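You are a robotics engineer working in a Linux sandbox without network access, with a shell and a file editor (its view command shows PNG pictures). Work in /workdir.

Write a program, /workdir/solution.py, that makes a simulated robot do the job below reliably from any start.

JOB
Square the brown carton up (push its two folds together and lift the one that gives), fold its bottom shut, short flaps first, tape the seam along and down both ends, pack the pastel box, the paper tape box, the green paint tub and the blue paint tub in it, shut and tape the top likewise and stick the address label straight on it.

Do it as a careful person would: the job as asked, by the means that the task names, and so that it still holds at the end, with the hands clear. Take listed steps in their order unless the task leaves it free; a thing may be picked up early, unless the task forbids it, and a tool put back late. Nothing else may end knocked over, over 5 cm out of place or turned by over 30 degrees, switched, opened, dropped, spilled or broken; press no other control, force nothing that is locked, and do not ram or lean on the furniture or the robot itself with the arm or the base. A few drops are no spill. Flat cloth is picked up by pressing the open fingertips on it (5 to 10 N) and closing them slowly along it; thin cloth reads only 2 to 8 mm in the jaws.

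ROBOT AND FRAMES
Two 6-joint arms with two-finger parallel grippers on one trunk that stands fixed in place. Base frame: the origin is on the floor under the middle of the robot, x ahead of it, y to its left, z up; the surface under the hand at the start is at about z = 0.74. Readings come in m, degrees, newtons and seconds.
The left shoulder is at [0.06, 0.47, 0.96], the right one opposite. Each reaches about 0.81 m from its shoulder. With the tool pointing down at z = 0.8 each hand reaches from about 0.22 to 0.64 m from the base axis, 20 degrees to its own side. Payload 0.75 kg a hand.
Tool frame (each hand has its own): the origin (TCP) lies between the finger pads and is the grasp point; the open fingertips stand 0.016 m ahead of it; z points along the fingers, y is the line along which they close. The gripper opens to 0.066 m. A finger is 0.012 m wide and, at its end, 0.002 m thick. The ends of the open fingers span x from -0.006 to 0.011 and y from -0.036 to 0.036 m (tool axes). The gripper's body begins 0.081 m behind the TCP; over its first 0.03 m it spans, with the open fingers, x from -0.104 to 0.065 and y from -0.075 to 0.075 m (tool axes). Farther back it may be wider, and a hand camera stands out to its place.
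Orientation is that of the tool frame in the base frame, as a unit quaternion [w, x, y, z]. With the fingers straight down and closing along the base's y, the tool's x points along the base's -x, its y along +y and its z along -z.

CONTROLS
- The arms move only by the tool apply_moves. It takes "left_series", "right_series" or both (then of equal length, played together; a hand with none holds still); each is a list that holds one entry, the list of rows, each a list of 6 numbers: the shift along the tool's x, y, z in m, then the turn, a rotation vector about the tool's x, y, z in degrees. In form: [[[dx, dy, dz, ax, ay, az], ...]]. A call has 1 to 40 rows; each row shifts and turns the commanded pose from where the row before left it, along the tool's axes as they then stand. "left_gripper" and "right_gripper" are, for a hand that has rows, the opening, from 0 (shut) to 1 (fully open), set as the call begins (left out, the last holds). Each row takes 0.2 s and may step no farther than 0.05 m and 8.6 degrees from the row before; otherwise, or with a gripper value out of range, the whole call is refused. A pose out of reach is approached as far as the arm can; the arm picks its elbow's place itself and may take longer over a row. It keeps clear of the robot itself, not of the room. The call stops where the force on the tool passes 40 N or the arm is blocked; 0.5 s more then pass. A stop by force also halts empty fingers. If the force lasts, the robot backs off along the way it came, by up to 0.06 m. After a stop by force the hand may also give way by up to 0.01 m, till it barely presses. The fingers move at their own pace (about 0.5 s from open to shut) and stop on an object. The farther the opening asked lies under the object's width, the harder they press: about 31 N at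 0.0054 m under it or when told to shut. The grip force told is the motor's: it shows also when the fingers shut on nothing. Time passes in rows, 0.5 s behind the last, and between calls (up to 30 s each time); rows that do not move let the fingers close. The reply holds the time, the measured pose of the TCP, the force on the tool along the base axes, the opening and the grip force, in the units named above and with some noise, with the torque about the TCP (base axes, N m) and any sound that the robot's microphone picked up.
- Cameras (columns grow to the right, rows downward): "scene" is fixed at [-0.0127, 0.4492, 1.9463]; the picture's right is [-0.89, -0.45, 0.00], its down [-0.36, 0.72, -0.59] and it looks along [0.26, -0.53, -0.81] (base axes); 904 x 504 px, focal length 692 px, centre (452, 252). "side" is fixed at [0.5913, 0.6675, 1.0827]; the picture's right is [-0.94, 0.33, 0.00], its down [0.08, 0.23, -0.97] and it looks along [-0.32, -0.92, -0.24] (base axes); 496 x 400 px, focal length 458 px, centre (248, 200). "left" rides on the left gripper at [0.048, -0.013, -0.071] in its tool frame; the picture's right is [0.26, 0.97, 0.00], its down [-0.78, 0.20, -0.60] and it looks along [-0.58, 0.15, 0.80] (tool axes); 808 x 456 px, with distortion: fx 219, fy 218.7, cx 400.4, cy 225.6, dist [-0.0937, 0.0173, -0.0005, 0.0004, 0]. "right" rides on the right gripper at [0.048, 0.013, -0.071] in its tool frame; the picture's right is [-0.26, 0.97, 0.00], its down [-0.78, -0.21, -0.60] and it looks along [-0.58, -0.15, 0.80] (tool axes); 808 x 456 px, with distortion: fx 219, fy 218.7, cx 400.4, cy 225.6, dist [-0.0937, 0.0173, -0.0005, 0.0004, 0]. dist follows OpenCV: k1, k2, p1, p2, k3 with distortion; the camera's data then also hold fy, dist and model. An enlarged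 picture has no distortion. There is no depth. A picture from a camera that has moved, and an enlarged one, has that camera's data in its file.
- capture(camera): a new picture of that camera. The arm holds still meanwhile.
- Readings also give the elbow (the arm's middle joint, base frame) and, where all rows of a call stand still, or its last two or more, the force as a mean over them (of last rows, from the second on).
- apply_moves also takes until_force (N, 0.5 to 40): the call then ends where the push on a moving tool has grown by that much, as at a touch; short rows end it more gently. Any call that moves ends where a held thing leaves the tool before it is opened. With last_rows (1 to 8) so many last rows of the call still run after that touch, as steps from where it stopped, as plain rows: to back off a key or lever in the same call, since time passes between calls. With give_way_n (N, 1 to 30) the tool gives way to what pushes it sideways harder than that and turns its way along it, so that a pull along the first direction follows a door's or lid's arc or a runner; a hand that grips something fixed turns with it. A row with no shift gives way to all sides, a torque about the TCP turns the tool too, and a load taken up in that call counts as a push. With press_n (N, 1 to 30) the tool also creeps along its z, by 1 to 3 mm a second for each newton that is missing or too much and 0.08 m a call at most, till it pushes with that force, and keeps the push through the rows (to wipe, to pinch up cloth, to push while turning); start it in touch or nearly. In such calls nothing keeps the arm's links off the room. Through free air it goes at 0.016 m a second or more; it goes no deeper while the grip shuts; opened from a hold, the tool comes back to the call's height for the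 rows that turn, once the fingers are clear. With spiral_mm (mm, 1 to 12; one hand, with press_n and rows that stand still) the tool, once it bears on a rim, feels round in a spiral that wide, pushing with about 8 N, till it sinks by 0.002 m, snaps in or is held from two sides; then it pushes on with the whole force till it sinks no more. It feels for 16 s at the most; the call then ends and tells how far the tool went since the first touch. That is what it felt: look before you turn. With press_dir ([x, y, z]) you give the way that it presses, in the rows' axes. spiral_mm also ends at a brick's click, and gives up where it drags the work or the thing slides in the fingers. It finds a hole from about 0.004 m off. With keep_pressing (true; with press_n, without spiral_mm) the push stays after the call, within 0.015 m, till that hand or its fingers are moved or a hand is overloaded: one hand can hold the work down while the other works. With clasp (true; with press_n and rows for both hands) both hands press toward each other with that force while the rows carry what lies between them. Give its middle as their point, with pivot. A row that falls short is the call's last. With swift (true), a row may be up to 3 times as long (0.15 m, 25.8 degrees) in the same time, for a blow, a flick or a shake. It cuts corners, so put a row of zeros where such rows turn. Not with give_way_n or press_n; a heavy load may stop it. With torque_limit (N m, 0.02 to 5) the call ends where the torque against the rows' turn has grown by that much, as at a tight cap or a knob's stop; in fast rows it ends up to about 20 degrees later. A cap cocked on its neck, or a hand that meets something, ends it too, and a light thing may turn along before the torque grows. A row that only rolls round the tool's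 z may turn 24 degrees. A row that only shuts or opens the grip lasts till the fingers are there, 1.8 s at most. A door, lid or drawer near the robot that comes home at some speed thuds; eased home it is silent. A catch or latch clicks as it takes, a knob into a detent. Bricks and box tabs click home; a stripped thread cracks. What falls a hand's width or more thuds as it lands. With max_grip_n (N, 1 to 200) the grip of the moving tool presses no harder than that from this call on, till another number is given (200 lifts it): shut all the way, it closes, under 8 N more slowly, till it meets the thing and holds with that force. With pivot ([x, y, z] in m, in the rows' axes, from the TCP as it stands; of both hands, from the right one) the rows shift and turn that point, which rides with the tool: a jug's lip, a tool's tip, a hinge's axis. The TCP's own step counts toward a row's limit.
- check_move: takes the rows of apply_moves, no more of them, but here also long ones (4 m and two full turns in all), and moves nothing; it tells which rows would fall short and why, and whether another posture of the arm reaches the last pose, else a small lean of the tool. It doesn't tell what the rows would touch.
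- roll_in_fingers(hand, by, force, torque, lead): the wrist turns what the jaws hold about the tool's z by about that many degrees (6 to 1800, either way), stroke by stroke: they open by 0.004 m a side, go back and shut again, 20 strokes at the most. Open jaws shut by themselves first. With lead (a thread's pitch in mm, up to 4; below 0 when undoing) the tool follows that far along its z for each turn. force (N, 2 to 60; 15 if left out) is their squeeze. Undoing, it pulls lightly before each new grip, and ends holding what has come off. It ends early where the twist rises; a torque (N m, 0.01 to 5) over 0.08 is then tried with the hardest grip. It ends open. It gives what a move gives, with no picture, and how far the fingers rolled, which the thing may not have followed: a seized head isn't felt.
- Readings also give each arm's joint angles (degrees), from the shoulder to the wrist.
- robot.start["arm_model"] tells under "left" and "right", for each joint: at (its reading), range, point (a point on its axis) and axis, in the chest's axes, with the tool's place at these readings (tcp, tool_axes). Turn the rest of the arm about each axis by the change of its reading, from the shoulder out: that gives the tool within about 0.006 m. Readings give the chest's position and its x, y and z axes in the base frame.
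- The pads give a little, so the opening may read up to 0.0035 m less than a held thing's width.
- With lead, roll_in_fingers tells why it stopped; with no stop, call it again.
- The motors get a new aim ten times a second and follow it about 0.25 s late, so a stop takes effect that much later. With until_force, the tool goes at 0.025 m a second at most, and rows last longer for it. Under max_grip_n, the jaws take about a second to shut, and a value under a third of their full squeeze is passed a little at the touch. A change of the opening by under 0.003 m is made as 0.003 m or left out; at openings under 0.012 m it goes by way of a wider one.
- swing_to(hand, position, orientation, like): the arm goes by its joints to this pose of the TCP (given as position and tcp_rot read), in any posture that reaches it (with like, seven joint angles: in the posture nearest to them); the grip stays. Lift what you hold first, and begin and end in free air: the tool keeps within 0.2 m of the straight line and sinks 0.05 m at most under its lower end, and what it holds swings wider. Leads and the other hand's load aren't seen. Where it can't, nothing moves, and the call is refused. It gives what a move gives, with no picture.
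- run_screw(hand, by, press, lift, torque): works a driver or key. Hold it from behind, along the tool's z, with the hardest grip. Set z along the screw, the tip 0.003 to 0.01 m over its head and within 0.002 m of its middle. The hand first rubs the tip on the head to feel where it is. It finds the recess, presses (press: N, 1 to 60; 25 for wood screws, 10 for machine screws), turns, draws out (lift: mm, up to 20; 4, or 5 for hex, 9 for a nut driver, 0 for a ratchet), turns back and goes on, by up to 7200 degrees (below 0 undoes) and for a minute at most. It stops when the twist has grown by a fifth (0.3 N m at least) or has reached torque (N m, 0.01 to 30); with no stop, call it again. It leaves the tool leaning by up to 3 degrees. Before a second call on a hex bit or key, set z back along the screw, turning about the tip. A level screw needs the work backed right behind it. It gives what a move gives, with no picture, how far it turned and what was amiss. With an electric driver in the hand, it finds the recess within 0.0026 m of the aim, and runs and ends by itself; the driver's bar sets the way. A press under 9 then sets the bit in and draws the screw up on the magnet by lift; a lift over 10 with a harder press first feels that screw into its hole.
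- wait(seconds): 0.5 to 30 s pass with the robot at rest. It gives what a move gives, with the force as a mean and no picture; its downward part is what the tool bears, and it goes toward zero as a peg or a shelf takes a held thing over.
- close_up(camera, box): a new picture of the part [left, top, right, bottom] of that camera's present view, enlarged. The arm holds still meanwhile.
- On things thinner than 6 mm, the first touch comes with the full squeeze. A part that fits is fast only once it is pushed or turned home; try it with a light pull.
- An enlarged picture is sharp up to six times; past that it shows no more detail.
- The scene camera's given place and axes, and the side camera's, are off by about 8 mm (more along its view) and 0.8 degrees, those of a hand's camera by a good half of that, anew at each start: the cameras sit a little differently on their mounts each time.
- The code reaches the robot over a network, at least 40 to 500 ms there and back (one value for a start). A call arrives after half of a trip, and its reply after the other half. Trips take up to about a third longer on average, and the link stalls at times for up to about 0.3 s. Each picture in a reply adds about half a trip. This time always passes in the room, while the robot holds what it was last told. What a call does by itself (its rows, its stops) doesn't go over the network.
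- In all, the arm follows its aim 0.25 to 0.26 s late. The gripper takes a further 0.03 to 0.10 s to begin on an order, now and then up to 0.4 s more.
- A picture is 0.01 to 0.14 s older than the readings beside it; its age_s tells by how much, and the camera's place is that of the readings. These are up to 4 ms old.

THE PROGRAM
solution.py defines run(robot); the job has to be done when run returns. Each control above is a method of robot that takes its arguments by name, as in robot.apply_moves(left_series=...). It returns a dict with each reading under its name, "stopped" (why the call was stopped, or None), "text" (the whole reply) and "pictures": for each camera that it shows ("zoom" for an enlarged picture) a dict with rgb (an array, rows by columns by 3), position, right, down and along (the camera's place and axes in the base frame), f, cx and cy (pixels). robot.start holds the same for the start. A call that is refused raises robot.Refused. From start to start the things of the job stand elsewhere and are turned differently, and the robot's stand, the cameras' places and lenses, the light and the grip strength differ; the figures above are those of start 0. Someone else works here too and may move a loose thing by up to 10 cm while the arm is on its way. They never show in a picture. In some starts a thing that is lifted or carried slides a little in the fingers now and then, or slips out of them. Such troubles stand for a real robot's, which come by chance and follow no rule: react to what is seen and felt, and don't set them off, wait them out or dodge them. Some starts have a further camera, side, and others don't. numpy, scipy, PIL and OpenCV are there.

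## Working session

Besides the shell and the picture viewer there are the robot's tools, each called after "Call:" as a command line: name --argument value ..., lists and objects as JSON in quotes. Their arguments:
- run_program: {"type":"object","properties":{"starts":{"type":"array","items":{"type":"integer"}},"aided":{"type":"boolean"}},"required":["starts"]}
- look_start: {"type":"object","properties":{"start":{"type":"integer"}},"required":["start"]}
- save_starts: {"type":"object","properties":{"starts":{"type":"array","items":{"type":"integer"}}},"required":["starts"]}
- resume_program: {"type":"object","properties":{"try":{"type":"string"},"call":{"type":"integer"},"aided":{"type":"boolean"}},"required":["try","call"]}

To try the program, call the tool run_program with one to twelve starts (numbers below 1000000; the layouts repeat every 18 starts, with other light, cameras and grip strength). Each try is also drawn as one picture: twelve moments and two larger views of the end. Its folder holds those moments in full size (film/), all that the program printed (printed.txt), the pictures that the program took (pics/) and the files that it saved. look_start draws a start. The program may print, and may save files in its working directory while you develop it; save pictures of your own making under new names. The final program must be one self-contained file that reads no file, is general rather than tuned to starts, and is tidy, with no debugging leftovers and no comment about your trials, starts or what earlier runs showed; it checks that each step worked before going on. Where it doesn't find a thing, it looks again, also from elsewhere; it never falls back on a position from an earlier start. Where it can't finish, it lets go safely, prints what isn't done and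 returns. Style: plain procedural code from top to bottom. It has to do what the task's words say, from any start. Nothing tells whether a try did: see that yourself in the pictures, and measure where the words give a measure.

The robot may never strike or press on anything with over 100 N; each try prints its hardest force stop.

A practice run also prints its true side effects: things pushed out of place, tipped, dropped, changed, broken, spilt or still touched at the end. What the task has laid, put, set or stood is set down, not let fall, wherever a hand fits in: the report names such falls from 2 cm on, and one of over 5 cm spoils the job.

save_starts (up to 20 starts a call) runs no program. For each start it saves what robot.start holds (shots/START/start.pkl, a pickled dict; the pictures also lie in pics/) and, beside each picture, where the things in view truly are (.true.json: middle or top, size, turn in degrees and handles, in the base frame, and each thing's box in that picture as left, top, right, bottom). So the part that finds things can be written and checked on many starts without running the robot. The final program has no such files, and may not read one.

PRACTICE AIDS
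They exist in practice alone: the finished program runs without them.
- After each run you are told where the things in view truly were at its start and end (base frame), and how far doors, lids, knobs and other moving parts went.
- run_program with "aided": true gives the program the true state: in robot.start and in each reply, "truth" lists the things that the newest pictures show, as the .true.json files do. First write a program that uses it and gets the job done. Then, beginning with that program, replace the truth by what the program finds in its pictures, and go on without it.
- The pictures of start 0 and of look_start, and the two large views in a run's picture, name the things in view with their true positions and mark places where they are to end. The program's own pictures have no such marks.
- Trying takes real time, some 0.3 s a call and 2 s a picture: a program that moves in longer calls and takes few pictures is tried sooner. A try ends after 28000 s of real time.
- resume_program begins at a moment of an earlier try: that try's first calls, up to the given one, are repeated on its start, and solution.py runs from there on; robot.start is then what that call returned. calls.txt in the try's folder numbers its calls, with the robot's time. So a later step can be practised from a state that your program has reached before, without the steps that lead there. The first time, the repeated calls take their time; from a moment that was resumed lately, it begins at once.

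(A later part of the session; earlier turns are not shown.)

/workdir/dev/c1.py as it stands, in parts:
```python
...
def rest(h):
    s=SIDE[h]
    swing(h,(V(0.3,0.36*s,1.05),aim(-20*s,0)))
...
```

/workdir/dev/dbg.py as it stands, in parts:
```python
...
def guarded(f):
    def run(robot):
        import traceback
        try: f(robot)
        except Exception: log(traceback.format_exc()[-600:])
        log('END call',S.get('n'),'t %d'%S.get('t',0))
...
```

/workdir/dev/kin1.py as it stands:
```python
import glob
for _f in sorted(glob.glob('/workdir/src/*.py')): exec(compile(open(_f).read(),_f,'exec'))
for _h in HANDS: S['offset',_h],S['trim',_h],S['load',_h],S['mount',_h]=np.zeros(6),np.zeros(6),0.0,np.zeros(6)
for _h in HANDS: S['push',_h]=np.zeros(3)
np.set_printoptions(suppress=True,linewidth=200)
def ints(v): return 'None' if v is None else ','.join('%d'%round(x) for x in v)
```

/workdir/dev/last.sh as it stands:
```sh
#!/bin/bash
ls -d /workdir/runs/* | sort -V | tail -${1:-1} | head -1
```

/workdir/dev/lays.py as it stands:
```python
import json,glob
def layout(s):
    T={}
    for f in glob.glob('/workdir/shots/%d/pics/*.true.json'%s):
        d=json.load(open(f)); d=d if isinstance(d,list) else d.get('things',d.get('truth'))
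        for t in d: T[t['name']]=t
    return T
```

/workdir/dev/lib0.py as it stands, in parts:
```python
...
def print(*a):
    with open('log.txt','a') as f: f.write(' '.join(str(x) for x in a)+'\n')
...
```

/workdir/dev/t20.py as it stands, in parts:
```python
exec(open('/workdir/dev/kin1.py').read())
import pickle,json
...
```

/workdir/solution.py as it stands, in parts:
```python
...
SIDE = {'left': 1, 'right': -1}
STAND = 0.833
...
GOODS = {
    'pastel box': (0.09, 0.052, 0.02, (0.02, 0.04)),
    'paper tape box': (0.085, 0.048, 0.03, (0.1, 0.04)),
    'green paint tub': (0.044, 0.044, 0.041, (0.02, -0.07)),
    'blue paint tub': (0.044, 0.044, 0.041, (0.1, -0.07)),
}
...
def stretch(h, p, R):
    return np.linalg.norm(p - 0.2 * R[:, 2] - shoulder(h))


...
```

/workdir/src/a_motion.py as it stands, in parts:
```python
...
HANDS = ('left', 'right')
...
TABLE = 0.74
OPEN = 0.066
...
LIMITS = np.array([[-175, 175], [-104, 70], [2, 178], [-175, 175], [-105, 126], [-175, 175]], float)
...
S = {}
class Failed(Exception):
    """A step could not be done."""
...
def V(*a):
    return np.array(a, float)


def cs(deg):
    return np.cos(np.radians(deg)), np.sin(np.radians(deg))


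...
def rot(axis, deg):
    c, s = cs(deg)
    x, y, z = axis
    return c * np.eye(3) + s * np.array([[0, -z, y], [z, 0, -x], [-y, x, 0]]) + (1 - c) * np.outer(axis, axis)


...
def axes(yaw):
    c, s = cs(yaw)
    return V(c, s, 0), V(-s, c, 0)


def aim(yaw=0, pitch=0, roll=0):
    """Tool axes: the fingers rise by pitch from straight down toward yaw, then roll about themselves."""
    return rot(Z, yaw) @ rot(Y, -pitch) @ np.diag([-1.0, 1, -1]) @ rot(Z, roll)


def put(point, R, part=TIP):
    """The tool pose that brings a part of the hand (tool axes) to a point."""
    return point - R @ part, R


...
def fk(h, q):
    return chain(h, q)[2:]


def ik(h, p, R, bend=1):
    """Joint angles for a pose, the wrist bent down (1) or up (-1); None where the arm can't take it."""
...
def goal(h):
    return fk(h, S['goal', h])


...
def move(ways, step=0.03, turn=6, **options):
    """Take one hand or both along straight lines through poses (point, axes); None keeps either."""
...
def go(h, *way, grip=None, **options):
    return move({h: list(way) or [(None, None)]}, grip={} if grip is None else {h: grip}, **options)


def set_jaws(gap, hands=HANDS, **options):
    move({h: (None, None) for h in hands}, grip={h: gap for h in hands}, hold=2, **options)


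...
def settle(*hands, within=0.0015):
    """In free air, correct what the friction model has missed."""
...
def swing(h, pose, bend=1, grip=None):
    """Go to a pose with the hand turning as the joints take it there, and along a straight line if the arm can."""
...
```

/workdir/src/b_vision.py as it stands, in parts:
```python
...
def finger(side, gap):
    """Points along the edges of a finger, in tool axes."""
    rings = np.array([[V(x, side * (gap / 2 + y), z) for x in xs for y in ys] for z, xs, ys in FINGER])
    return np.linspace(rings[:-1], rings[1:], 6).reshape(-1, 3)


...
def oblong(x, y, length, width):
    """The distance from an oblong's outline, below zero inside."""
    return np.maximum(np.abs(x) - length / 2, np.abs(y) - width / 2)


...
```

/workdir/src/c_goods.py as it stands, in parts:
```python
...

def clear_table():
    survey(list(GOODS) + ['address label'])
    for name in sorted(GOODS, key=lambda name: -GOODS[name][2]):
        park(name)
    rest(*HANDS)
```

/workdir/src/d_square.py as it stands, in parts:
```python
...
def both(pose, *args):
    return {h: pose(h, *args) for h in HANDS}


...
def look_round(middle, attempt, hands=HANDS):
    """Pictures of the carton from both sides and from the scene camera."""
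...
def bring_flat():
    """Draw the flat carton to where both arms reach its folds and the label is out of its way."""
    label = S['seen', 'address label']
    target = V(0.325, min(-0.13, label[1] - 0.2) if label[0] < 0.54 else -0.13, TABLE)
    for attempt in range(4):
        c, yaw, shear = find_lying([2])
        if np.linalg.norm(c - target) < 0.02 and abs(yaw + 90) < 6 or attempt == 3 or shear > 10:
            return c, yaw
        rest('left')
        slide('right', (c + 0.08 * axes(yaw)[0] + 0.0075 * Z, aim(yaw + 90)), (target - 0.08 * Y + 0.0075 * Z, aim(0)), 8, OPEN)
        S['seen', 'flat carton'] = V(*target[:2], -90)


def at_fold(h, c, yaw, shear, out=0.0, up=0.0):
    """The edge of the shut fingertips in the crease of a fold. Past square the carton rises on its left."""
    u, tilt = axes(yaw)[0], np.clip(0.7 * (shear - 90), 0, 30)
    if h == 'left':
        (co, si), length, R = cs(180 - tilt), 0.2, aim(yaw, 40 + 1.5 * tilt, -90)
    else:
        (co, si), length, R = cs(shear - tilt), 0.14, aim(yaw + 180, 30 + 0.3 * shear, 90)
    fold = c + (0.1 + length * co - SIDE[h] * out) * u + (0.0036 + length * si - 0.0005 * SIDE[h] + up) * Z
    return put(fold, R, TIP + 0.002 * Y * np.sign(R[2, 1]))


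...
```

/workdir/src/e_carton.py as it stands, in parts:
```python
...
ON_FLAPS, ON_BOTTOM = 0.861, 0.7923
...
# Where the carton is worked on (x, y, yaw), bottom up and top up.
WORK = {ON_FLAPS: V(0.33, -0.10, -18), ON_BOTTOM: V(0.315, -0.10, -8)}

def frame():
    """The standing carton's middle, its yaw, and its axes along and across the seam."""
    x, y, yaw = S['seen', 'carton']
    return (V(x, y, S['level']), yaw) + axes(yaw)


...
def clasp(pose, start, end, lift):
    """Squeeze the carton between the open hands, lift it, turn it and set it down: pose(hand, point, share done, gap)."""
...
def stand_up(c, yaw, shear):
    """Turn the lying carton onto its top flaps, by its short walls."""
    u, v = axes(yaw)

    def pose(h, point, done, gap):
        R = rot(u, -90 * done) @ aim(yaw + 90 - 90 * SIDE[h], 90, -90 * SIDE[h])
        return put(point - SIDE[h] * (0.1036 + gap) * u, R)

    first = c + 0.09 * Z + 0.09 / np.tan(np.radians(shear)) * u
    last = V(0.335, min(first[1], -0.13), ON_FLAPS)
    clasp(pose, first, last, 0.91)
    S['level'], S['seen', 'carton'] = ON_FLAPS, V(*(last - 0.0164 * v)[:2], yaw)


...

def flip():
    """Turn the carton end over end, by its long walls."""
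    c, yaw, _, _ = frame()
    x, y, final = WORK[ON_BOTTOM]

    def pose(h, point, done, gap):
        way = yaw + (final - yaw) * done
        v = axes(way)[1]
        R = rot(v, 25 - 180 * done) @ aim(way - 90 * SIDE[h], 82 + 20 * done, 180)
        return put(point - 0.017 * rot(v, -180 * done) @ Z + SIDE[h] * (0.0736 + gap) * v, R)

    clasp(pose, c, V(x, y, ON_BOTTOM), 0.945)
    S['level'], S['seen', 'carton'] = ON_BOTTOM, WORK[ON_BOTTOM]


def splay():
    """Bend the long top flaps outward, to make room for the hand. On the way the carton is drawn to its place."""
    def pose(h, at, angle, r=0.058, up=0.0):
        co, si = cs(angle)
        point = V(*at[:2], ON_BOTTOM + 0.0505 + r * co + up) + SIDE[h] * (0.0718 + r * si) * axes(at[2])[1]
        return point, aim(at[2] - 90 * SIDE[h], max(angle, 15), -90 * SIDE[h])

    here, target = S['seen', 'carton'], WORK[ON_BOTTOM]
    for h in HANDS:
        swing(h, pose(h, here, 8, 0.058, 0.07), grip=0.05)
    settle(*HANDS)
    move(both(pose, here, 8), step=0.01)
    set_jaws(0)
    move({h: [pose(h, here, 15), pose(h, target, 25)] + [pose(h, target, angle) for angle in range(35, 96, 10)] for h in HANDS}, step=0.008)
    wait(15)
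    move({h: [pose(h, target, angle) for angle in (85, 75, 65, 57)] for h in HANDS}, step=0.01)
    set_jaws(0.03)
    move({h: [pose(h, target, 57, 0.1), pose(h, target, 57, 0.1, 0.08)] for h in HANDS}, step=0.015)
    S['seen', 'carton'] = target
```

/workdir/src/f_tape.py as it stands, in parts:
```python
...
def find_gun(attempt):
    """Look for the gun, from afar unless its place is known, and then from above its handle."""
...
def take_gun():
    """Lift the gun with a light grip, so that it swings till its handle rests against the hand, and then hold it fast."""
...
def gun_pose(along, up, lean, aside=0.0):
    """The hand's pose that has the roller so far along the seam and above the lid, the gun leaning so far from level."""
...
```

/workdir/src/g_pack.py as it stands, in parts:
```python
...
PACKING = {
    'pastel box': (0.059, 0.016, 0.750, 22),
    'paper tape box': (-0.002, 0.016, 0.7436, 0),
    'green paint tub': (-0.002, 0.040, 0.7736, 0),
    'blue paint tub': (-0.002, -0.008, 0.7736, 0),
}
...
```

Call:
resume_program --try "077_start11" --call 271 --aided true

```text
start 11: the program ran to its end; ended at 726 s after 24 calls; force stops 0; side effects: kit carton back bottom is still touched; kit carton front bottom is still touched; kit gun is still touched; kit paint green is still touched; kit paint blue is still touched; kit pastels is still touched; picture: runs/080_start11/film.png
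truly, at the start (base frame, m): brown carton middle [0.453, -0.225, 0.742], turned -94.0 degrees; pastel box middle [0.289, -0.065, 0.75], turned 9.0 degrees; brown carton inside top [0.409, -0.222, 0.813], turned -94.0 degrees; paper tape box middle [0.395, 0.02, 0.755], turned 105.0 degrees; green paint tub middle [0.228, -0.177, 0.76], turned 74.0 degrees; blue paint tub middle [0.276, 0.027, 0.76], turned -175.0 degrees; address label middle [0.473, 0.043, 0.815], turned -87.0 degrees; brown carton back wall middle [0.443, -0.365, 0.751], turned to 178.0 degrees (shut 90.0, open 0.0); brown carton back bottom flap middle [0.357, -0.359, 0.751], turned to 0.0 degrees (shut 90.0, open 0.0); brown carton back top flap middle [0.529, -0.371, 0.751], turned to 0.0 degrees (shut 90.0, open 0.0); brown carton left wall middle [0.455, -0.195, 0.748], turned to 2.0 degrees (shut 90.0, open 0.0); brown carton front bottom flap middle [0.367, -0.219, 0.742], turned to 0.0 degrees (shut 90.0, open 0.0); brown carton left bottom flap middle [0.373, -0.189, 0.748], turned to 0.0 degrees (shut 90.0, open 0.0); brown carton front top flap middle [0.539, -0.231, 0.742], turned to 0.0 degrees (shut 90.0, open 0.0); brown carton left top flap middle [0.537, -0.201, 0.748], turned to 0.0 degrees (shut 90.0, open 0.0); green brush pen cap middle [0.217, 0.19, 0.768], turned -90.0 degrees
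truly, at the end (base frame, m): brown carton middle [0.309, -0.162, 0.862], turned -19.0 degrees; pastel box middle [0.019, 0.041, 0.843], turned 90.0 degrees; brown carton inside top [0.332, -0.094, 0.906], turned -19.0 degrees; paper tape box middle [0.099, 0.039, 0.848], turned 90.0 degrees; green paint tub middle [0.019, -0.064, 0.853], turned 156.0 degrees; blue paint tub middle [0.098, -0.072, 0.853], turned 158.0 degrees; address label middle [0.473, 0.043, 0.815], turned -87.0 degrees; brown carton left bottom flap middle [0.271, -0.075, 0.904], turned to 97.5 degrees (shut 90.0, open 0.0); brown carton front bottom flap middle [0.32, -0.128, 0.912], turned to 90.5 degrees (shut 90.0, open 0.0); brown carton back bottom flap middle [0.349, -0.062, 0.912], turned to 90.4 degrees (shut 90.0, open 0.0); brown carton left wall middle [0.238, -0.062, 0.861], turned to 87.2 degrees (shut 90.0, open 0.0); blue tape gun middle [0.489, -0.285, 1.103], turned 162.0 degrees; brown carton back wall middle [0.361, -0.028, 0.862], turned to 92.8 degrees (shut 90.0, open 0.0); brown carton right bottom flap middle [0.398, -0.115, 0.907], turned to 92.3 degrees (shut 90.0, open 0.0); brown carton left top flap middle [0.239, -0.062, 0.779], turned to 0.0 degrees (shut 90.0, open 0.0); brown carton right wall middle [0.431, -0.128, 0.862], turned to 87.2 degrees (shut 90.0, open 0.0)
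truly, parts that move: brown carton back wall turns from 90 (shut) to 0 (open) degrees: 178 at the start, 92.8 to 178 on the way, 92.8 at the end; brown carton back bottom flap turns from 90 (shut) to 0 (open) degrees: 0 at the start, 0 to 90.4 on the way, 90.4 at the end; brown carton back top flap turns from 90 (shut) to 0 (open) degrees: 0 at the start, 0 to 0 on the way, 0 at the end; brown carton left wall turns from 90 (shut) to 0 (open) degrees: 2 at the start, 2 to 87.2 on the way, 87.2 at the end; brown carton front bottom flap turns from 90 (shut) to 0 (open) degrees: 0 at the start, 0 to 90.5 on the way, 90.5 at the end; brown carton left bottom flap turns from 90 (shut) to 0 (open) degrees: 0 at the start, 0 to 97.5 on the way, 97.5 at the end; brown carton front top flap turns from 90 (shut) to 0 (open) degrees: 0 at the start, -0.2 to 0 on the way, -0.2 at the end; brown carton left top flap turns from 90 (shut) to 0 (open) degrees: 0 at the start, 0 to 0 on the way, 0 at the end
```

```bash
cd /workdir && cut -c1-140 $(dev/last.sh)/log.txt
```

```text
 274   match tape gun 0.53 366,-610,5 err -12,-7,-5
 276   match tape gun 0.66 372,-609,10 err -6,-6,0
 276 find_gun 0 -> True
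 282   fit 0.78 -58,-17 -0.0 52.7
 282 see_hang -> True
 282 gun r 321,-633,967 lag 1,0,0 F 4,-3,-2 g 21.7 q -37,-11,121,8,63,130
       T blue tape gun 372,-602,932 yaw 11.0 tilt 42 [0.807, 1.057]
       gun in tool 48,-22,44 tilt 42 [0.807, 1.057]
MARK a 282 t 695
 285   fit 0.68 336,-105 -19.4 87.9 52.6 95.0 51.1 93.9
 285 find_carton 95 52 -> [[95.0, 93.862], [52.59, 51.116]]
       B  334,-98,861 yaw -18 tilt 90 lw 87.2 | B l98 r92 f50 b49 | T l0 r? f? b?
 293 hold l 276,-81,933 lag -1,3,1 F 1,2,14 g 65.0 q 79,37,68,-40,59,76
       B  334,-96,862 yaw -19 tilt 90 lw 87.2 | B l98 r92 f90 b90 | T l0 r? f? b?
       gun in tool 47,-22,45 tilt 42 [0.806, 1.056]
nce(x,str) else np.round(x,3).tolist() for x in r]); return r
  File "solution.py", line 1247, in lay_tape
    go('right', gun_pose(0.135, 0.04, 105), gun_pose(0.13, -0.045, 110), step=0.012)
    ~~^^^^^^^^^^^^^^^^^^^^^^^^^^^^^^^^^^^^^^^^^^^^^^^^^^^^^^^^^^^^^^^^^^^^^^^^^^^^^^
  File "solution.py", line 247, in go
    return move({h: list(way) or [(None, None)]}, grip={} if grip is None else {h: grip}, **options)
  File "solution.py", line 241, in move
    raise Failed('the %s arm has no way to %s' % (h, np.round(p + d, 3)))
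<run_path>.Failed: the right arm has no way to [ 0.548 -0.171  1.137]

END call 295 t 726
```

```bash
cd /workdir && cat > dev/mock.py <<'E'
"""kinematic dry run of the steps: reach margins, joint-limit margins, wrist singularity, clearances"""
exec(open('/workdir/dev/kin1.py').read())
import sys
sys.path.insert(0,'/workdir/dev')
REC=[]
def _sync(h): S['at',h]=goal(h); S['read',h]=S['goal',h]-S['offset',h]
def drive(paths,grip={},hold=0,**o):
    for h,g in grip.items(): S['gap',h]=g
    for h,path in paths.items():
        for q in path:
            REC.append((h,q,S['gap',h],np.abs(q-S['goal',h]).max(),[f.name for f in __import__('traceback').extract_stack()][1:-1])); S['goal',h]=q
        _sync(h)
def swing_joints(h,q):
    REC.append((h,q,S['gap',h],99,['JOINTS'])); S['goal',h]=q; _sync(h); return dict(stopped=None)
def wait(s): pass
def picture(n): return None
def holds(h,w): return True
def spot(*a,**k): return True
def see_hang(): S['hang']=HANG; return True
def find_carton(short,long,hands=HANDS):
    look_round(frame()[0],0,hands); return V(short,short),V(long,long)
HANG=(V(-0.06,-0.015,-0.005),51)
def reset():
    REC.clear(); S['heard']=[]
    for h in HANDS:
        S['goal',h]=ik(h,V(0.3,0.36*SIDE[h],1.05),aim(-20*SIDE[h])); _sync(h); S['gap',h]=OPEN
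BODY=np.array([V(x,y,z) for x,z in((0.045,-0.055),(0.065,-0.06),(0.065,-0.085)) for y in(-0.021,0.034)]+[V(-0.104,y,-0.095) for y in(-0.021,0.021)]+[V(x,y,z) for x in(-0.035,0.02) for y in(-0.075,0.075) for z in(-0.081,-0.11)]+[V(0.035*cs(a)[0],0.035*cs(a)[1],z) for a in range(0,360,90) for z in(-0.15,-0.2)])
def hand_points(h,q,gap):
    p,R=fk(h,q); return np.vstack([finger(-1,gap)[::3],finger(1,gap)[::3],BODY])@R.T+p
def report(tag,blocks={}):
    o=[]
    for h in HANDS:
        r=[x for x in REC if x[0]==h]
        if not r: continue
        Q=np.array([x[1] for x in r]); st=np.array([stretch(h,*fk(h,q)) for q in Q]); lim=np.minimum(Q-LIMITS[:,0],LIMITS[:,1]-Q)
        k=np.unravel_index(lim.argmin(),lim.shape); jump=max(x[3] for x in r)
        s='%s str %d lim q%d %d q5 %d jump %d'%(h[0],st.max()*1000,k[1]+1,lim.min(),np.abs(Q[:,4]).min(),jump)
        P=np.vstack([hand_points(h,x[1],x[2]) for x in r])
        s+=' z %d'%(P[:,2].min()*1000)
        for n,(at,l,w,top) in dict(blocks,stand=(V(0,0,0),0.34,1.2,STAND)).items():
            x,y,z=((P-V(*at[:2],0))@rot(Z,at[2])).T; d=np.maximum(oblong(x,y,l,w),z-top).min()
            if d<0.02: s+=' %s %d'%(n,d*1000)
        o.append(s)
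    print('%-14s'%tag,' | '.join(o)); REC.clear()
def trial(tag,f,*a,blocks={}):
    try: f(*a)
    except Failed as e:
        import traceback; print('%-14s'%tag,'FAILED',e,[fr.name+':%d'%fr.lineno for fr in traceback.extract_tb(e.__traceback__)][1:3]); REC.clear(); return False
    report(tag,blocks); return True
E
cat > dev/t21.py <<'E'
exec(open('/workdir/dev/mock.py').read())
for level in (ON_FLAPS,ON_BOTTOM):
  for at in [(0.33,-0.10,-18),(0.31,-0.10,-18),(0.31,-0.12,-18),(0.30,-0.12,-10),(0.315,-0.10,-8),(0.30,-0.10,-8),(0.30,-0.12,-18),(0.31,-0.12,-25)]:
    reset(); S['level']=level; S['seen','carton']=V(*at); S['seen','tape gun']=V(0.41,-0.55,10); take_gun(); find_carton(95,52,('left',)); REC.clear()
    trial('%d %s'%(level*1000,at),lay_tape)
E
python3 dev/t21.py
```

```text
861 (0.33, -0.1, -18) FAILED the right arm has no way to [ 0.543 -0.164  1.139] ['lay_tape:126', 'go:246']
861 (0.31, -0.1, -18) l str 554 lim q2 33 q5 42 jump 9 z 911 | r str 593 lim q5 32 q5 51 jump 7 z 955
861 (0.31, -0.12, -18) l str 573 lim q2 29 q5 42 jump 11 z 911 | r str 587 lim q5 32 q5 50 jump 7 z 955
861 (0.3, -0.12, -10) FAILED the right arm has no way to [ 0.519 -0.154  1.139] ['lay_tape:126', 'go:246']
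861 (0.315, -0.1, -8) FAILED the right arm has no way to [ 0.535 -0.126  1.139] ['lay_tape:126', 'go:246']
861 (0.3, -0.1, -8) FAILED the right arm has no way to [ 0.52  -0.126  1.139] ['lay_tape:126', 'go:246']
861 (0.3, -0.12, -18) l str 572 lim q2 29 q5 42 jump 10 z 911 | r str 579 lim q5 31 q5 51 jump 7 z 955
861 (0.31, -0.12, -25) l str 556 lim q2 30 q5 42 jump 8 z 911 | r str 561 lim q5 30 q5 52 jump 6 z 955
792 (0.33, -0.1, -18) l str 536 lim q2 27 q5 28 jump 8 z 842 | r str 574 lim q2 31 q5 37 jump 7 z 916
792 (0.31, -0.1, -18) l str 533 lim q2 28 q5 28 jump 8 z 842 | r str 557 lim q2 36 q5 38 jump 7 z 916
792 (0.31, -0.12, -18) l str 552 lim q2 24 q5 29 jump 9 z 842 | r str 552 lim q6 36 q5 37 jump 6 z 916
792 (0.3, -0.12, -10) l str 575 lim q2 18 q5 30 jump 12 z 842 | r str 574 lim q2 31 q5 36 jump 7 z 916
792 (0.315, -0.1, -8) l str 564 lim q2 21 q5 29 jump 11 z 842 | r str 600 lim q2 22 q5 32 jump 7 z 916
792 (0.3, -0.1, -8) l str 562 lim q2 22 q5 29 jump 10 z 842 | r str 588 lim q2 26 q5 35 jump 7 z 916
792 (0.3, -0.12, -18) l str 551 lim q2 24 q5 29 jump 9 z 842 | r str 543 lim q6 36 q5 38 jump 6 z 916
792 (0.31, -0.12, -25) l str 542 lim q2 24 q5 29 jump 8 z 842 | r str 524 lim q6 36 q5 39 jump 7 z 916
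```

```bash
cd /workdir && python3 - <<'E'
p='src/f_tape.py'; s=open(p).read()
s=s.replace("go('right', gun_pose(0.135, 0.04, 105), gun_pose(0.13, -0.045, 110), step=0.012)","go('right', gun_pose(0.135, 0.0, 104, -0.06), gun_pose(0.13, -0.045, 110), step=0.012)")
open(p,'w').write(s)
E
cat > dev/t21.py <<'E'
exec(open('/workdir/dev/mock.py').read())
from lays import layout
LAB=[V(*layout(s)['address label']['centre'][:2],layout(s)['address label']['yaw']) for s in range(18)]
B={'kit':(V(0.4,0.37,0),0.5,0.4,0.815),'gun':(V(0.41,-0.49,10),0.31,0.13,0.795)}
for k,l in enumerate(LAB):
    B['f%d'%k]=(l+0.038*axes(l[2])[1],0.12,0.118,0.815); B['l%d'%k]=(l,0.06,0.09,0.816)
def rep(tag,blocks={},_r=report):
    _r(tag,blocks)
for a,b in [((0.31,-0.11,-20),(0.305,-0.11,-12)),((0.31,-0.12,-20),(0.30,-0.115,-15))]:
    WORK[ON_FLAPS],WORK[ON_BOTTOM]=V(*a),V(*b); reset(); print(a,b)
    T=lambda f,*a,**k:trial(f.__name__,f,*a,blocks=k.get('B',B)); NG={k:v for k,v in B.items() if k!='gun'}
    T(stand_up,V(0.325,-0.16,TABLE),-90,78); T(find_carton,0,0); T(fold_short); T(find_carton,0,0); T(bring_carton,0,0); T(fold_long,0); T(find_carton,0,0)
    S['seen','tape gun']=V(0.41,-0.55,10); T(take_gun,B=NG); T(find_carton,95,52,('left',)); T(lay_tape); T(lay_gun,B=NG); T(find_carton,0,0)
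    T(flip); T(find_carton,0,0); T(splay); T(find_carton,0,0); rest('left')
    for n in PACKING: S['seen',n]=V(*GOODS[n][3],90); T(pack,n)
    T(find_carton,0,0); T(fold_short); T(find_carton,0,0); T(fold_long,-55); T(find_carton,0,0); T(take_gun,B=NG); T(find_carton,95,52,('left',)); T(lay_tape); T(lay_gun,B=NG); T(find_carton,0,0)
E
python3 dev/t21.py | grep -v find_carton
```

```text
(0.31, -0.11, -20) (0.305, -0.11, -12)
stand_up       l str 441 lim q2 16 q5 56 jump 8 z 753 kit -5 l1 15 f11 19 l11 -3 l13 4 | r str 408 lim q5 24 q5 90 jump 8 z 753 gun -12
fold_short     l str 579 lim q2 27 q5 45 jump 6 z 864 | r str 371 lim q3 40 q5 46 jump 6 z 864
bring_carton   l str 423 lim q3 66 q5 39 jump 5 z 1022 | r str 457 lim q3 40 q5 57 jump 11 z 933
fold_long      l str 512 lim q2 32 q5 42 jump 7 z 900 | r str 277 lim q3 25 q5 26 jump 12 z 900
take_gun       r str 368 lim q6 25 q5 20 jump 7 z 749
lay_tape       l str 558 lim q2 32 q5 42 jump 9 z 911 | r str 556 lim q5 33 q5 51 jump 7 z 955
lay_gun        r str 402 lim q6 23 q5 19 jump 10 z 749
flip           l str 484 lim q2 17 q5 44 jump 8 z 752 kit 4 l0 19 f1 19 l1 -3 f11 1 l11 -7 f13 16 l13 0 l16 19 | r str 277 lim q6 15 q5 61 jump 11 z 753 stand 5
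splay          l str 564 lim q2 16 q5 30 jump 10 z 753 kit -29 f1 15 l1 -7 f11 -3 l11 13 f13 16 l13 -7 l16 15 | r str 377 lim q2 20 q5 28 jump 18 z 753
pack           l str 392 lim q5 38 q5 31 jump 7 z 979 | r str 566 lim q3 30 q5 29 jump 13 z 750 stand 4
pack           r str 570 lim q5 29 q5 35 jump 9 z 757 stand 14
pack           r str 492 lim q5 40 q5 44 jump 5 z 798
pack           r str 485 lim q5 40 q5 39 jump 5 z 798
fold_short     l str 569 lim q6 3 q5 27 jump 7 z 796 stand -16 | r str 598 lim q5 13 q5 45 jump 18 z 796
fold_long      l str 469 lim q2 29 q5 29 jump 8 z 831 | r str 250 lim q6 14 q5 41 jump 10 z 831
take_gun       r str 368 lim q6 25 q5 20 jump 7 z 749
lay_tape       l str 560 lim q2 22 q5 29 jump 10 z 842 | r str 556 lim q2 31 q5 36 jump 6 z 916
lay_gun        r str 402 lim q6 23 q5 19 jump 11 z 749
(0.31, -0.12, -20) (0.3, -0.115, -15)
stand_up       l str 441 lim q2 16 q5 56 jump 8 z 753 kit -5 l1 15 f11 19 l11 -3 l13 4 | r str 408 lim q5 24 q5 90 jump 8 z 753 gun -12
fold_short     l str 579 lim q2 27 q5 45 jump 6 z 864 | r str 371 lim q3 40 q5 46 jump 6 z 864
bring_carton   l str 417 lim q3 67 q5 39 jump 6 z 1022 | r str 451 lim q3 39 q5 60 jump 11 z 934
fold_long      l str 517 lim q2 30 q5 42 jump 7 z 900 | r str 275 lim q3 24 q5 28 jump 12 z 900
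take_gun       r str 368 lim q6 25 q5 20 jump 7 z 749
lay_tape       l str 567 lim q2 30 q5 42 jump 10 z 911 | r str 553 lim q5 32 q5 51 jump 7 z 955
lay_gun        r str 402 lim q6 23 q5 19 jump 11 z 749
flip           l str 491 lim q2 16 q5 44 jump 8 z 752 kit 4 l0 18 l1 -2 f11 1 l11 -11 f13 15 l13 -3 | r str 273 lim q6 11 q5 64 jump 10 z 753 stand 5
splay          l str 571 lim q2 15 q5 30 jump 10 z 753 kit -29 f1 11 l1 -7 l4 16 f11 -6 l11 0 l12 19 f13 7 l13 -7 l16 11 | r str 368 lim q2 18 q5 25 jump 20 z 753 stand 10
pack           l str 392 lim q5 38 q5 31 jump 7 z 979 | r str 566 lim q3 29 q5 30 jump 13 z 750 stand 4
pack           r str 570 lim q5 29 q5 34 jump 9 z 757 stand 14
pack           r str 486 lim q5 40 q5 43 jump 5 z 798
pack           r str 480 lim q5 40 q5 38 jump 5 z 798
fold_short     l str 564 lim q6 5 q5 28 jump 7 z 796 stand -16 | r str 583 lim q5 20 q5 46 jump 14 z 796
fold_long      l str 479 lim q2 27 q5 29 jump 8 z 831 | r str 236 lim q6 11 q5 38 jump 12 z 831
take_gun       r str 368 lim q6 25 q5 20 jump 8 z 749
lay_tape       l str 555 lim q2 23 q5 29 jump 10 z 842 | r str 537 lim q2 36 q5 37 jump 6 z 916
lay_gun        r str 402 lim q6 23 q5 19 jump 11 z 749
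```

```bash
cd /workdir && python3 - <<'E'
import sys; sys.path.insert(0,'dev')
from lays import layout
skip=('carton','pastel','tape box','paint tub','address','feeder','gun')
for s in range(18):
    L=layout(s)
    print(s,'; '.join('%s %d,%d,%d %s'%(n[:14],*[1000*x for x in t['centre']],t.get('foot_top_z','')) for n,t in L.items() if not any(k in n for k in skip) and 'centre' in t))
E
python3 - <<'E'
from PIL import Image
import glob
M=Image.new('RGB',(1500,1050))
for k,s in enumerate((1,2,3,5,8,10,11,13,15)):
    im=Image.open(glob.glob('/workdir/shots/%d/pics/*scene.png'%s)[0]).crop((130,40,630,504)).resize((377,350)); M.paste(im,(k%4*375,k//4*350))
M.save('/workdir/pics/a.png')
E
```

```text
0 green brush pe 267,190,768 [0.75, 0.786]; pillar knob 472,200,765 [0.756, 0.774]
1 
2 green brush pe 317,340,768 [0.75, 0.786]
3 green brush pe 267,340,768 [0.75, 0.786]
4 green brush pe 267,240,768 [0.75, 0.786]; orange brush p 267,280,768 [0.75, 0.786]; pillar knob 472,250,765 [0.756, 0.774]
5 green brush pe 267,340,768 [0.75, 0.786]; orange brush p 267,380,768 [0.75, 0.786]; pillar knob 472,350,765 [0.756, 0.774]; pink brush pen 267,420,768 [0.75, 0.786]
6 green brush pe 267,290,768 [0.75, 0.786]; orange brush p 267,330,768 [0.75, 0.786]; pillar knob 472,300,765 [0.756, 0.774]; pink brush pen 267,370,768 [0.75, 0.786]
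7 
8 
9 green brush pe 317,340,768 [0.75, 0.786]
10 green brush pe 267,290,768 [0.75, 0.786]; pillar knob 472,360,765 [0.756, 0.774]; orange brush p 267,330,768 [0.75, 0.786]; pillar 532,300,780 [0.744, 0.815]; pink brush pen 267,370,768 [0.75, 0.786]
11 green brush pe 217,190,768 [0.75, 0.786]
12 
13 green brush pe 217,290,768 [0.75, 0.786]
14 green brush pe 317,240,768 [0.75, 0.786]
15 pillar knob 422,250,765 [0.756, 0.774]; green brush pe 217,240,768 [0.75, 0.786]; pillar 482,250,780 [0.744, 0.815]
16 
17 green brush pe 267,240,768 [0.75, 0.786]; orange brush p 267,280,768 [0.75, 0.786]; pillar knob 472,250,765 [0.756, 0.774]
```

View /workdir/pics/a.png

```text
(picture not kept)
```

```bash
cd /workdir && python3 - <<'E'
p='src/e_carton.py'; s=open(p).read()
s=s.replace("""WORK = {ON_FLAPS: V(0.33, -0.10, -18), ON_BOTTOM: V(0.315, -0.10, -8)}""","""WORK = {ON_FLAPS: V(0.31, -0.115, -20), ON_BOTTOM: V(0.33, -0.125, -28)}""")
s=s.replace("""    first = c + 0.09 * Z + 0.09 / np.tan(np.radians(shear)) * u
    last = V(0.335, min(first[1], -0.13), ON_FLAPS)
    clasp(pose, first, last, 0.91)""","""    first = c + 0.09 * Z + 0.09 / np.tan(np.radians(shear)) * u - 0.012 * v
    last = V(0.315, -0.14, ON_FLAPS + 0.012)
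    clasp(pose, first, last, 0.92)""")
a=s.index('def flip'); 
s=s[:a]+'''def flip():
    """Turn the carton end over end, by its long walls."""
    c, yaw, u, _ = frame()

    def pose(h, point, done, gap):
        way = yaw * (1 - done)
        v = axes(way)[1]
        R = rot(v, 25 - 180 * done) @ aim(way - 90 * SIDE[h], 82 + 20 * done, 180)
        return put(point + SIDE[h] * (0.0736 + gap) * v, R)

    end = V(0.295, -0.125, ON_BOTTOM)
    clasp(pose, c - 0.02 * u - 0.017 * Z, end + 0.02 * X + 0.017 * Z, 0.945)
    S['level'], S['seen', 'carton'] = ON_BOTTOM, V(*end[:2], 0)


def splay():
    """Bend the long top flaps outward, to make room for the hand, and draw the carton to its place by them."""
    def pose(h, at, angle, r=0.058, up=0.0):
        co, si = cs(angle)
        point = V(*at[:2], ON_BOTTOM + 0.0505 + r * co + up) + SIDE[h] * (0.0718 + r * si) * axes(at[2])[1]
        return point, aim(at[2] - 90 * SIDE[h], max(angle, 15), -90 * SIDE[h])

    here, target = S['seen', 'carton'], WORK[ON_BOTTOM]
    for h in HANDS:
        swing(h, pose(h, here, 8, 0.058, 0.07), grip=0.05)
    settle(*HANDS)
    move(both(pose, here, 8), step=0.01)
    set_jaws(0, max_grip_n=200)
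    move({h: [pose(h, here, angle) for angle in np.linspace(15, 82, 8)] for h in HANDS}, step=0.008)
    wait(20)
    move({h: [pose(h, here, angle) for angle in (70, 60, 48)] for h in HANDS}, step=0.01)
    move({h: [pose(h, here + (target - here) * t, 48) for t in np.linspace(0, 1, 7)] for h in HANDS}, step=0.01)
    set_jaws(0.03)
    move({h: [pose(h, target, 48, 0.1), pose(h, target, 48, 0.1, 0.07)] for h in HANDS}, step=0.015)
    S['seen', 'carton'] = target
'''
open(p,'w').write(s)
p='src/d_square.py'; s=open(p).read()
s=s.replace("""    label = S['seen', 'address label']
    target = V(0.325, min(-0.13, label[1] - 0.2) if label[0] < 0.54 else -0.13, TABLE)""","""    label, gun = S['seen', 'address label'], S['seen', 'tape gun']
    y = min(-0.13, label[1] - 0.2) if label[0] < 0.5 else -0.13
    target = V(0.32, max(y, gun[1] + 0.35), TABLE)""")
s=s.replace("""both arms reach its folds and the label is out of its way""","""both arms reach its folds, clear of the label and the gun""")
s=s.replace("""    u, tilt = axes(yaw)[0], np.clip(0.7 * (shear - 90), 0, 30)""","""    (u, v), tilt = axes(yaw), np.clip(0.7 * (shear - 90), 0, 30)""")
s=s.replace("""    fold = c + (0.1 + length * co""","""    fold = c - 0.01 * v + (0.1 + length * co""")
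open(p,'w').write(s)
p='src/c_goods.py'; s=open(p).read()
s=s.replace("""def clear_table():
""","""def clear_table():
    if not any(find_gun(attempt) for attempt in range(3)):
        raise Failed('the tape gun was not found')
""")
open(p,'w').write(s)
E
cat > dev/t21.py <<'E'
exec(open('/workdir/dev/mock.py').read())
from lays import layout
LAB=[V(*layout(s)['address label']['centre'][:2],layout(s)['address label']['yaw']) for s in range(18)]
B={'kit':(V(0.4,0.37,0),0.5,0.4,0.787),'pil':(V(0.6,0.38,0),0.2,0.4,0.815),'gun':(V(0.41,-0.49,10),0.31,0.13,0.795)}
for k,l in enumerate(LAB):
    B['f%d'%k]=(l+0.038*axes(l[2])[1],0.12,0.118,0.815); B['l%d'%k]=(l,0.06,0.09,0.816)
for a,b in [(WORK[ON_FLAPS],WORK[ON_BOTTOM]),(WORK[ON_FLAPS],V(0.33,-0.125,-22))]:
    WORK[ON_FLAPS],WORK[ON_BOTTOM]=V(*a),V(*b); reset(); print(a,b)
    T=lambda f,*a,**k:trial(f.__name__,f,*a,blocks=k.get('B',B)); NG={k:v for k,v in B.items() if k!='gun'}
    T(push_folds,V(0.32,-0.13,TABLE),-90,2,0); look_round(V(0.32,-0.17,0.79),0)
    T(stand_up,V(0.32,-0.13,TABLE),-90,78); T(find_carton,0,0); T(fold_short); T(find_carton,0,0); T(bring_carton,0,0); T(fold_long,0); T(find_carton,0,0)
    S['seen','tape gun']=V(0.41,-0.55,10); T(take_gun,B=NG); T(find_carton,95,52,('left',)); T(lay_tape); T(lay_gun,B=NG); T(find_carton,0,0)
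    T(flip); T(find_carton,0,0); T(splay); T(find_carton,0,0); rest('left')
    for n in PACKING: S['seen',n]=V(*GOODS[n][3],90); T(pack,n)
    T(find_carton,0,0); T(fold_short); T(find_carton,0,0); T(fold_long,-47); T(find_carton,0,0); T(take_gun,B=NG); T(find_carton,95,52,('left',)); T(lay_tape); T(lay_gun,B=NG); T(find_carton,0,0)
    if b[2]==-28:
      for k,l in enumerate(LAB):
        find_carton(0,0); REC.clear(); S['seen','address label']=l; _d=drive
        def drive(paths,grip={},**o): _d(paths,{h:max(g,0.0004) for h,g in grip.items()})
        trial('label %d'%k,stick_label,blocks={'kit':B['kit'],'pil':B['pil'],'f':B['f%d'%k],'box':(b,0.207,0.147,0.838)}); drive=_d
E
python3 dev/t21.py | grep -v find_carton
```

```text
[  0.31   -0.115 -20.   ] [  0.33   -0.125 -28.   ]
push_folds     l str 443 lim q2 23 q5 22 jump 10 z 738 l11 10 l13 17 | r str 373 lim q3 35 q5 35 jump 7 z 745 gun -6
stand_up       l str 468 lim q2 19 q5 28 jump 10 z 755 kit 7 l11 11 | r str 283 lim q2 25 q5 60 jump 8 z 754 gun 0
fold_short     l str 540 lim q2 37 q5 43 jump 6 z 864 | r str 370 lim q3 39 q5 43 jump 6 z 864
bring_carton   l str 390 lim q3 66 q5 39 jump 5 z 1022 | r str 454 lim q3 39 q5 59 jump 10 z 933
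fold_long      l str 515 lim q2 31 q5 42 jump 7 z 900 | r str 276 lim q3 24 q5 27 jump 12 z 900
take_gun       r str 368 lim q6 25 q5 20 jump 7 z 749
lay_tape       l str 563 lim q2 31 q5 42 jump 9 z 911 | r str 554 lim q5 33 q5 51 jump 7 z 955
lay_gun        r str 402 lim q6 23 q5 19 jump 10 z 749
flip           l str 475 lim q2 18 q5 44 jump 8 z 752 l1 14 f11 19 l11 5 l13 18 | r str 301 lim q3 13 q5 63 jump 11 z 753 stand -12
splay          l str 557 lim q2 24 q5 26 jump 21 z 787 | r str 377 lim q3 20 q5 20 jump 12 z 787
pack           l str 392 lim q5 38 q5 31 jump 7 z 979 | r str 566 lim q5 31 q5 35 jump 13 z 750 stand 4
pack           r str 570 lim q5 29 q5 35 jump 9 z 757 stand 14
pack           r str 495 lim q2 40 q5 44 jump 5 z 798
pack           r str 487 lim q5 40 q5 38 jump 5 z 798
fold_short     l str 542 lim q6 21 q5 28 jump 6 z 796 stand 3 | r str 563 lim q5 27 q5 48 jump 11 z 796
fold_long      l str 549 lim q2 15 q5 30 jump 7 z 831 | r str 229 lim q6 4 q5 23 jump 17 z 831
take_gun       r str 368 lim q6 25 q5 20 jump 7 z 749
lay_tape       l str 560 lim q2 19 q5 28 jump 8 z 842 | r str 504 lim q6 36 q5 39 jump 7 z 916
lay_gun        r str 402 lim q6 23 q5 19 jump 10 z 749
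label 0        l str 570 lim q2 21 q5 20 jump 11 z 777 f 2 box 2 stand 10 | r str 467 lim q3 34 q5 42 jump 8 z 843 box 5
label 1        l str 521 lim q2 27 q5 20 jump 7 z 777 f 2 box 5 stand 10 | r str 467 lim q3 34 q5 42 jump 8 z 843 box 5
label 2        l str 586 lim q2 12 q5 20 jump 14 z 777 f 2 box 5 stand 10 | r str 467 lim q3 34 q5 42 jump 8 z 843 box 5
label 3        l str 490 lim q4 7 q5 27 jump 10 z 781 kit -5 pil -4 f 5 box 7 stand 0 | r str 467 lim q3 34 q5 42 jump 8 z 843 box 5
label 4        l str 542 lim q2 25 q5 20 jump 8 z 777 f 2 box 5 stand 10 | r str 467 lim q3 34 q5 42 jump 8 z 843 box 5
label 5        l str 498 lim q4 21 q5 20 jump 7 z 777 kit -9 pil 12 f 2 box 5 stand 10 | r str 467 lim q3 34 q5 42 jump 8 z 843 box 5
label 6        l str 529 lim q2 27 q5 20 jump 8 z 777 kit 9 f 2 box 5 stand 10 | r str 467 lim q3 34 q5 42 jump 8 z 843 box 5
label 7        l str 572 lim q2 20 q5 20 jump 9 z 777 f 2 box 5 stand 10 | r str 467 lim q3 34 q5 42 jump 8 z 843 box 5
label 8        FAILED the left arm has no way to [0.449 0.205 0.826] ['stick_label:86', 'take_label:61']
label 9        l str 538 lim q2 26 q5 20 jump 9 z 777 kit -2 pil 0 f 2 box 5 stand 10 | r str 467 lim q3 34 q5 42 jump 8 z 843 box 5
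label 10       l str 585 lim q2 17 q5 20 jump 14 z 777 f 2 box 5 stand 10 | r str 467 lim q3 34 q5 42 jump 8 z 843 box 5
label 11       l str 526 lim q2 27 q5 20 jump 7 z 777 f 2 box 5 stand 10 | r str 467 lim q3 34 q5 42 jump 8 z 843 box 5
label 12       l str 502 lim q2 26 q5 31 jump 7 z 781 f 5 box 7 stand 0 | r str 467 lim q3 34 q5 42 jump 8 z 843 box 5
label 13       l str 490 lim q2 28 q5 31 jump 8 z 781 kit 11 f 5 box 7 stand 0 | r str 467 lim q3 34 q5 42 jump 8 z 843 box 5
label 14       l str 552 lim q2 19 q5 31 jump 11 z 781 f 5 box 7 stand 0 | r str 467 lim q3 34 q5 42 jump 8 z 843 box 5
label 15       l str 588 lim q2 18 q5 20 jump 13 z 777 f 2 box 3 stand 10 | r str 467 lim q3 34 q5 42 jump 8 z 843 box 5
label 16       l str 527 lim q2 27 q5 20 jump 7 z 777 f 2 box 5 stand 10 | r str 467 lim q3 34 q5 42 jump 8 z 843 box 5
label 17       l str 589 lim q2 15 q5 20 jump 14 z 777 f 2 box 5 stand 10 | r str 467 lim q3 34 q5 42 jump 8 z 843 box 5
[  0.31   -0.115 -20.   ] [  0.33   -0.125 -22.   ]
push_folds     l str 443 lim q2 23 q5 22 jump 10 z 738 l11 10 l13 17 | r str 373 lim q3 35 q5 35 jump 7 z 745 gun -6
stand_up       l str 468 lim q2 19 q5 28 jump 10 z 755 kit 7 l11 11 | r str 283 lim q2 25 q5 60 jump 8 z 754 gun 0
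fold_short     l str 540 lim q2 37 q5 43 jump 6 z 864 | r str 370 lim q3 39 q5 43 jump 6 z 864
bring_carton   l str 390 lim q3 66 q5 39 jump 5 z 1022 | r str 454 lim q3 39 q5 59 jump 10 z 933
fold_long      l str 515 lim q2 31 q5 42 jump 7 z 900 | r str 276 lim q3 24 q5 27 jump 12 z 900
take_gun       r str 368 lim q6 25 q5 20 jump 7 z 749
lay_tape       l str 563 lim q2 31 q5 42 jump 9 z 911 | r str 554 lim q5 33 q5 51 jump 7 z 955
lay_gun        r str 402 lim q6 23 q5 19 jump 10 z 749
flip           l str 475 lim q2 18 q5 44 jump 8 z 752 l1 14 f11 19 l11 5 l13 18 | r str 301 lim q3 13 q5 63 jump 11 z 753 stand -12
splay          l str 557 lim q2 29 q5 26 jump 21 z 787 | r str 377 lim q3 23 q5 27 jump 11 z 787
pack           l str 392 lim q5 38 q5 31 jump 7 z 979 | r str 566 lim q5 31 q5 32 jump 13 z 750 stand 4
pack           r str 570 lim q5 29 q5 35 jump 9 z 757 stand 14
pack           r str 494 lim q2 40 q5 44 jump 5 z 798
pack           r str 487 lim q5 40 q5 39 jump 5 z 798
fold_short     l str 557 lim q6 15 q5 28 jump 6 z 796 stand 3 | r str 582 lim q5 21 q5 48 jump 13 z 796
fold_long      l str 528 lim q2 19 q5 30 jump 8 z 831 | r str 239 lim q6 9 q5 33 jump 13 z 831
take_gun       r str 368 lim q6 25 q5 20 jump 7 z 749
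lay_tape       l str 549 lim q2 23 q5 29 jump 9 z 842 | r str 531 lim q6 36 q5 38 jump 7 z 916
lay_gun        r str 402 lim q6 23 q5 19 jump 10 z 749
```

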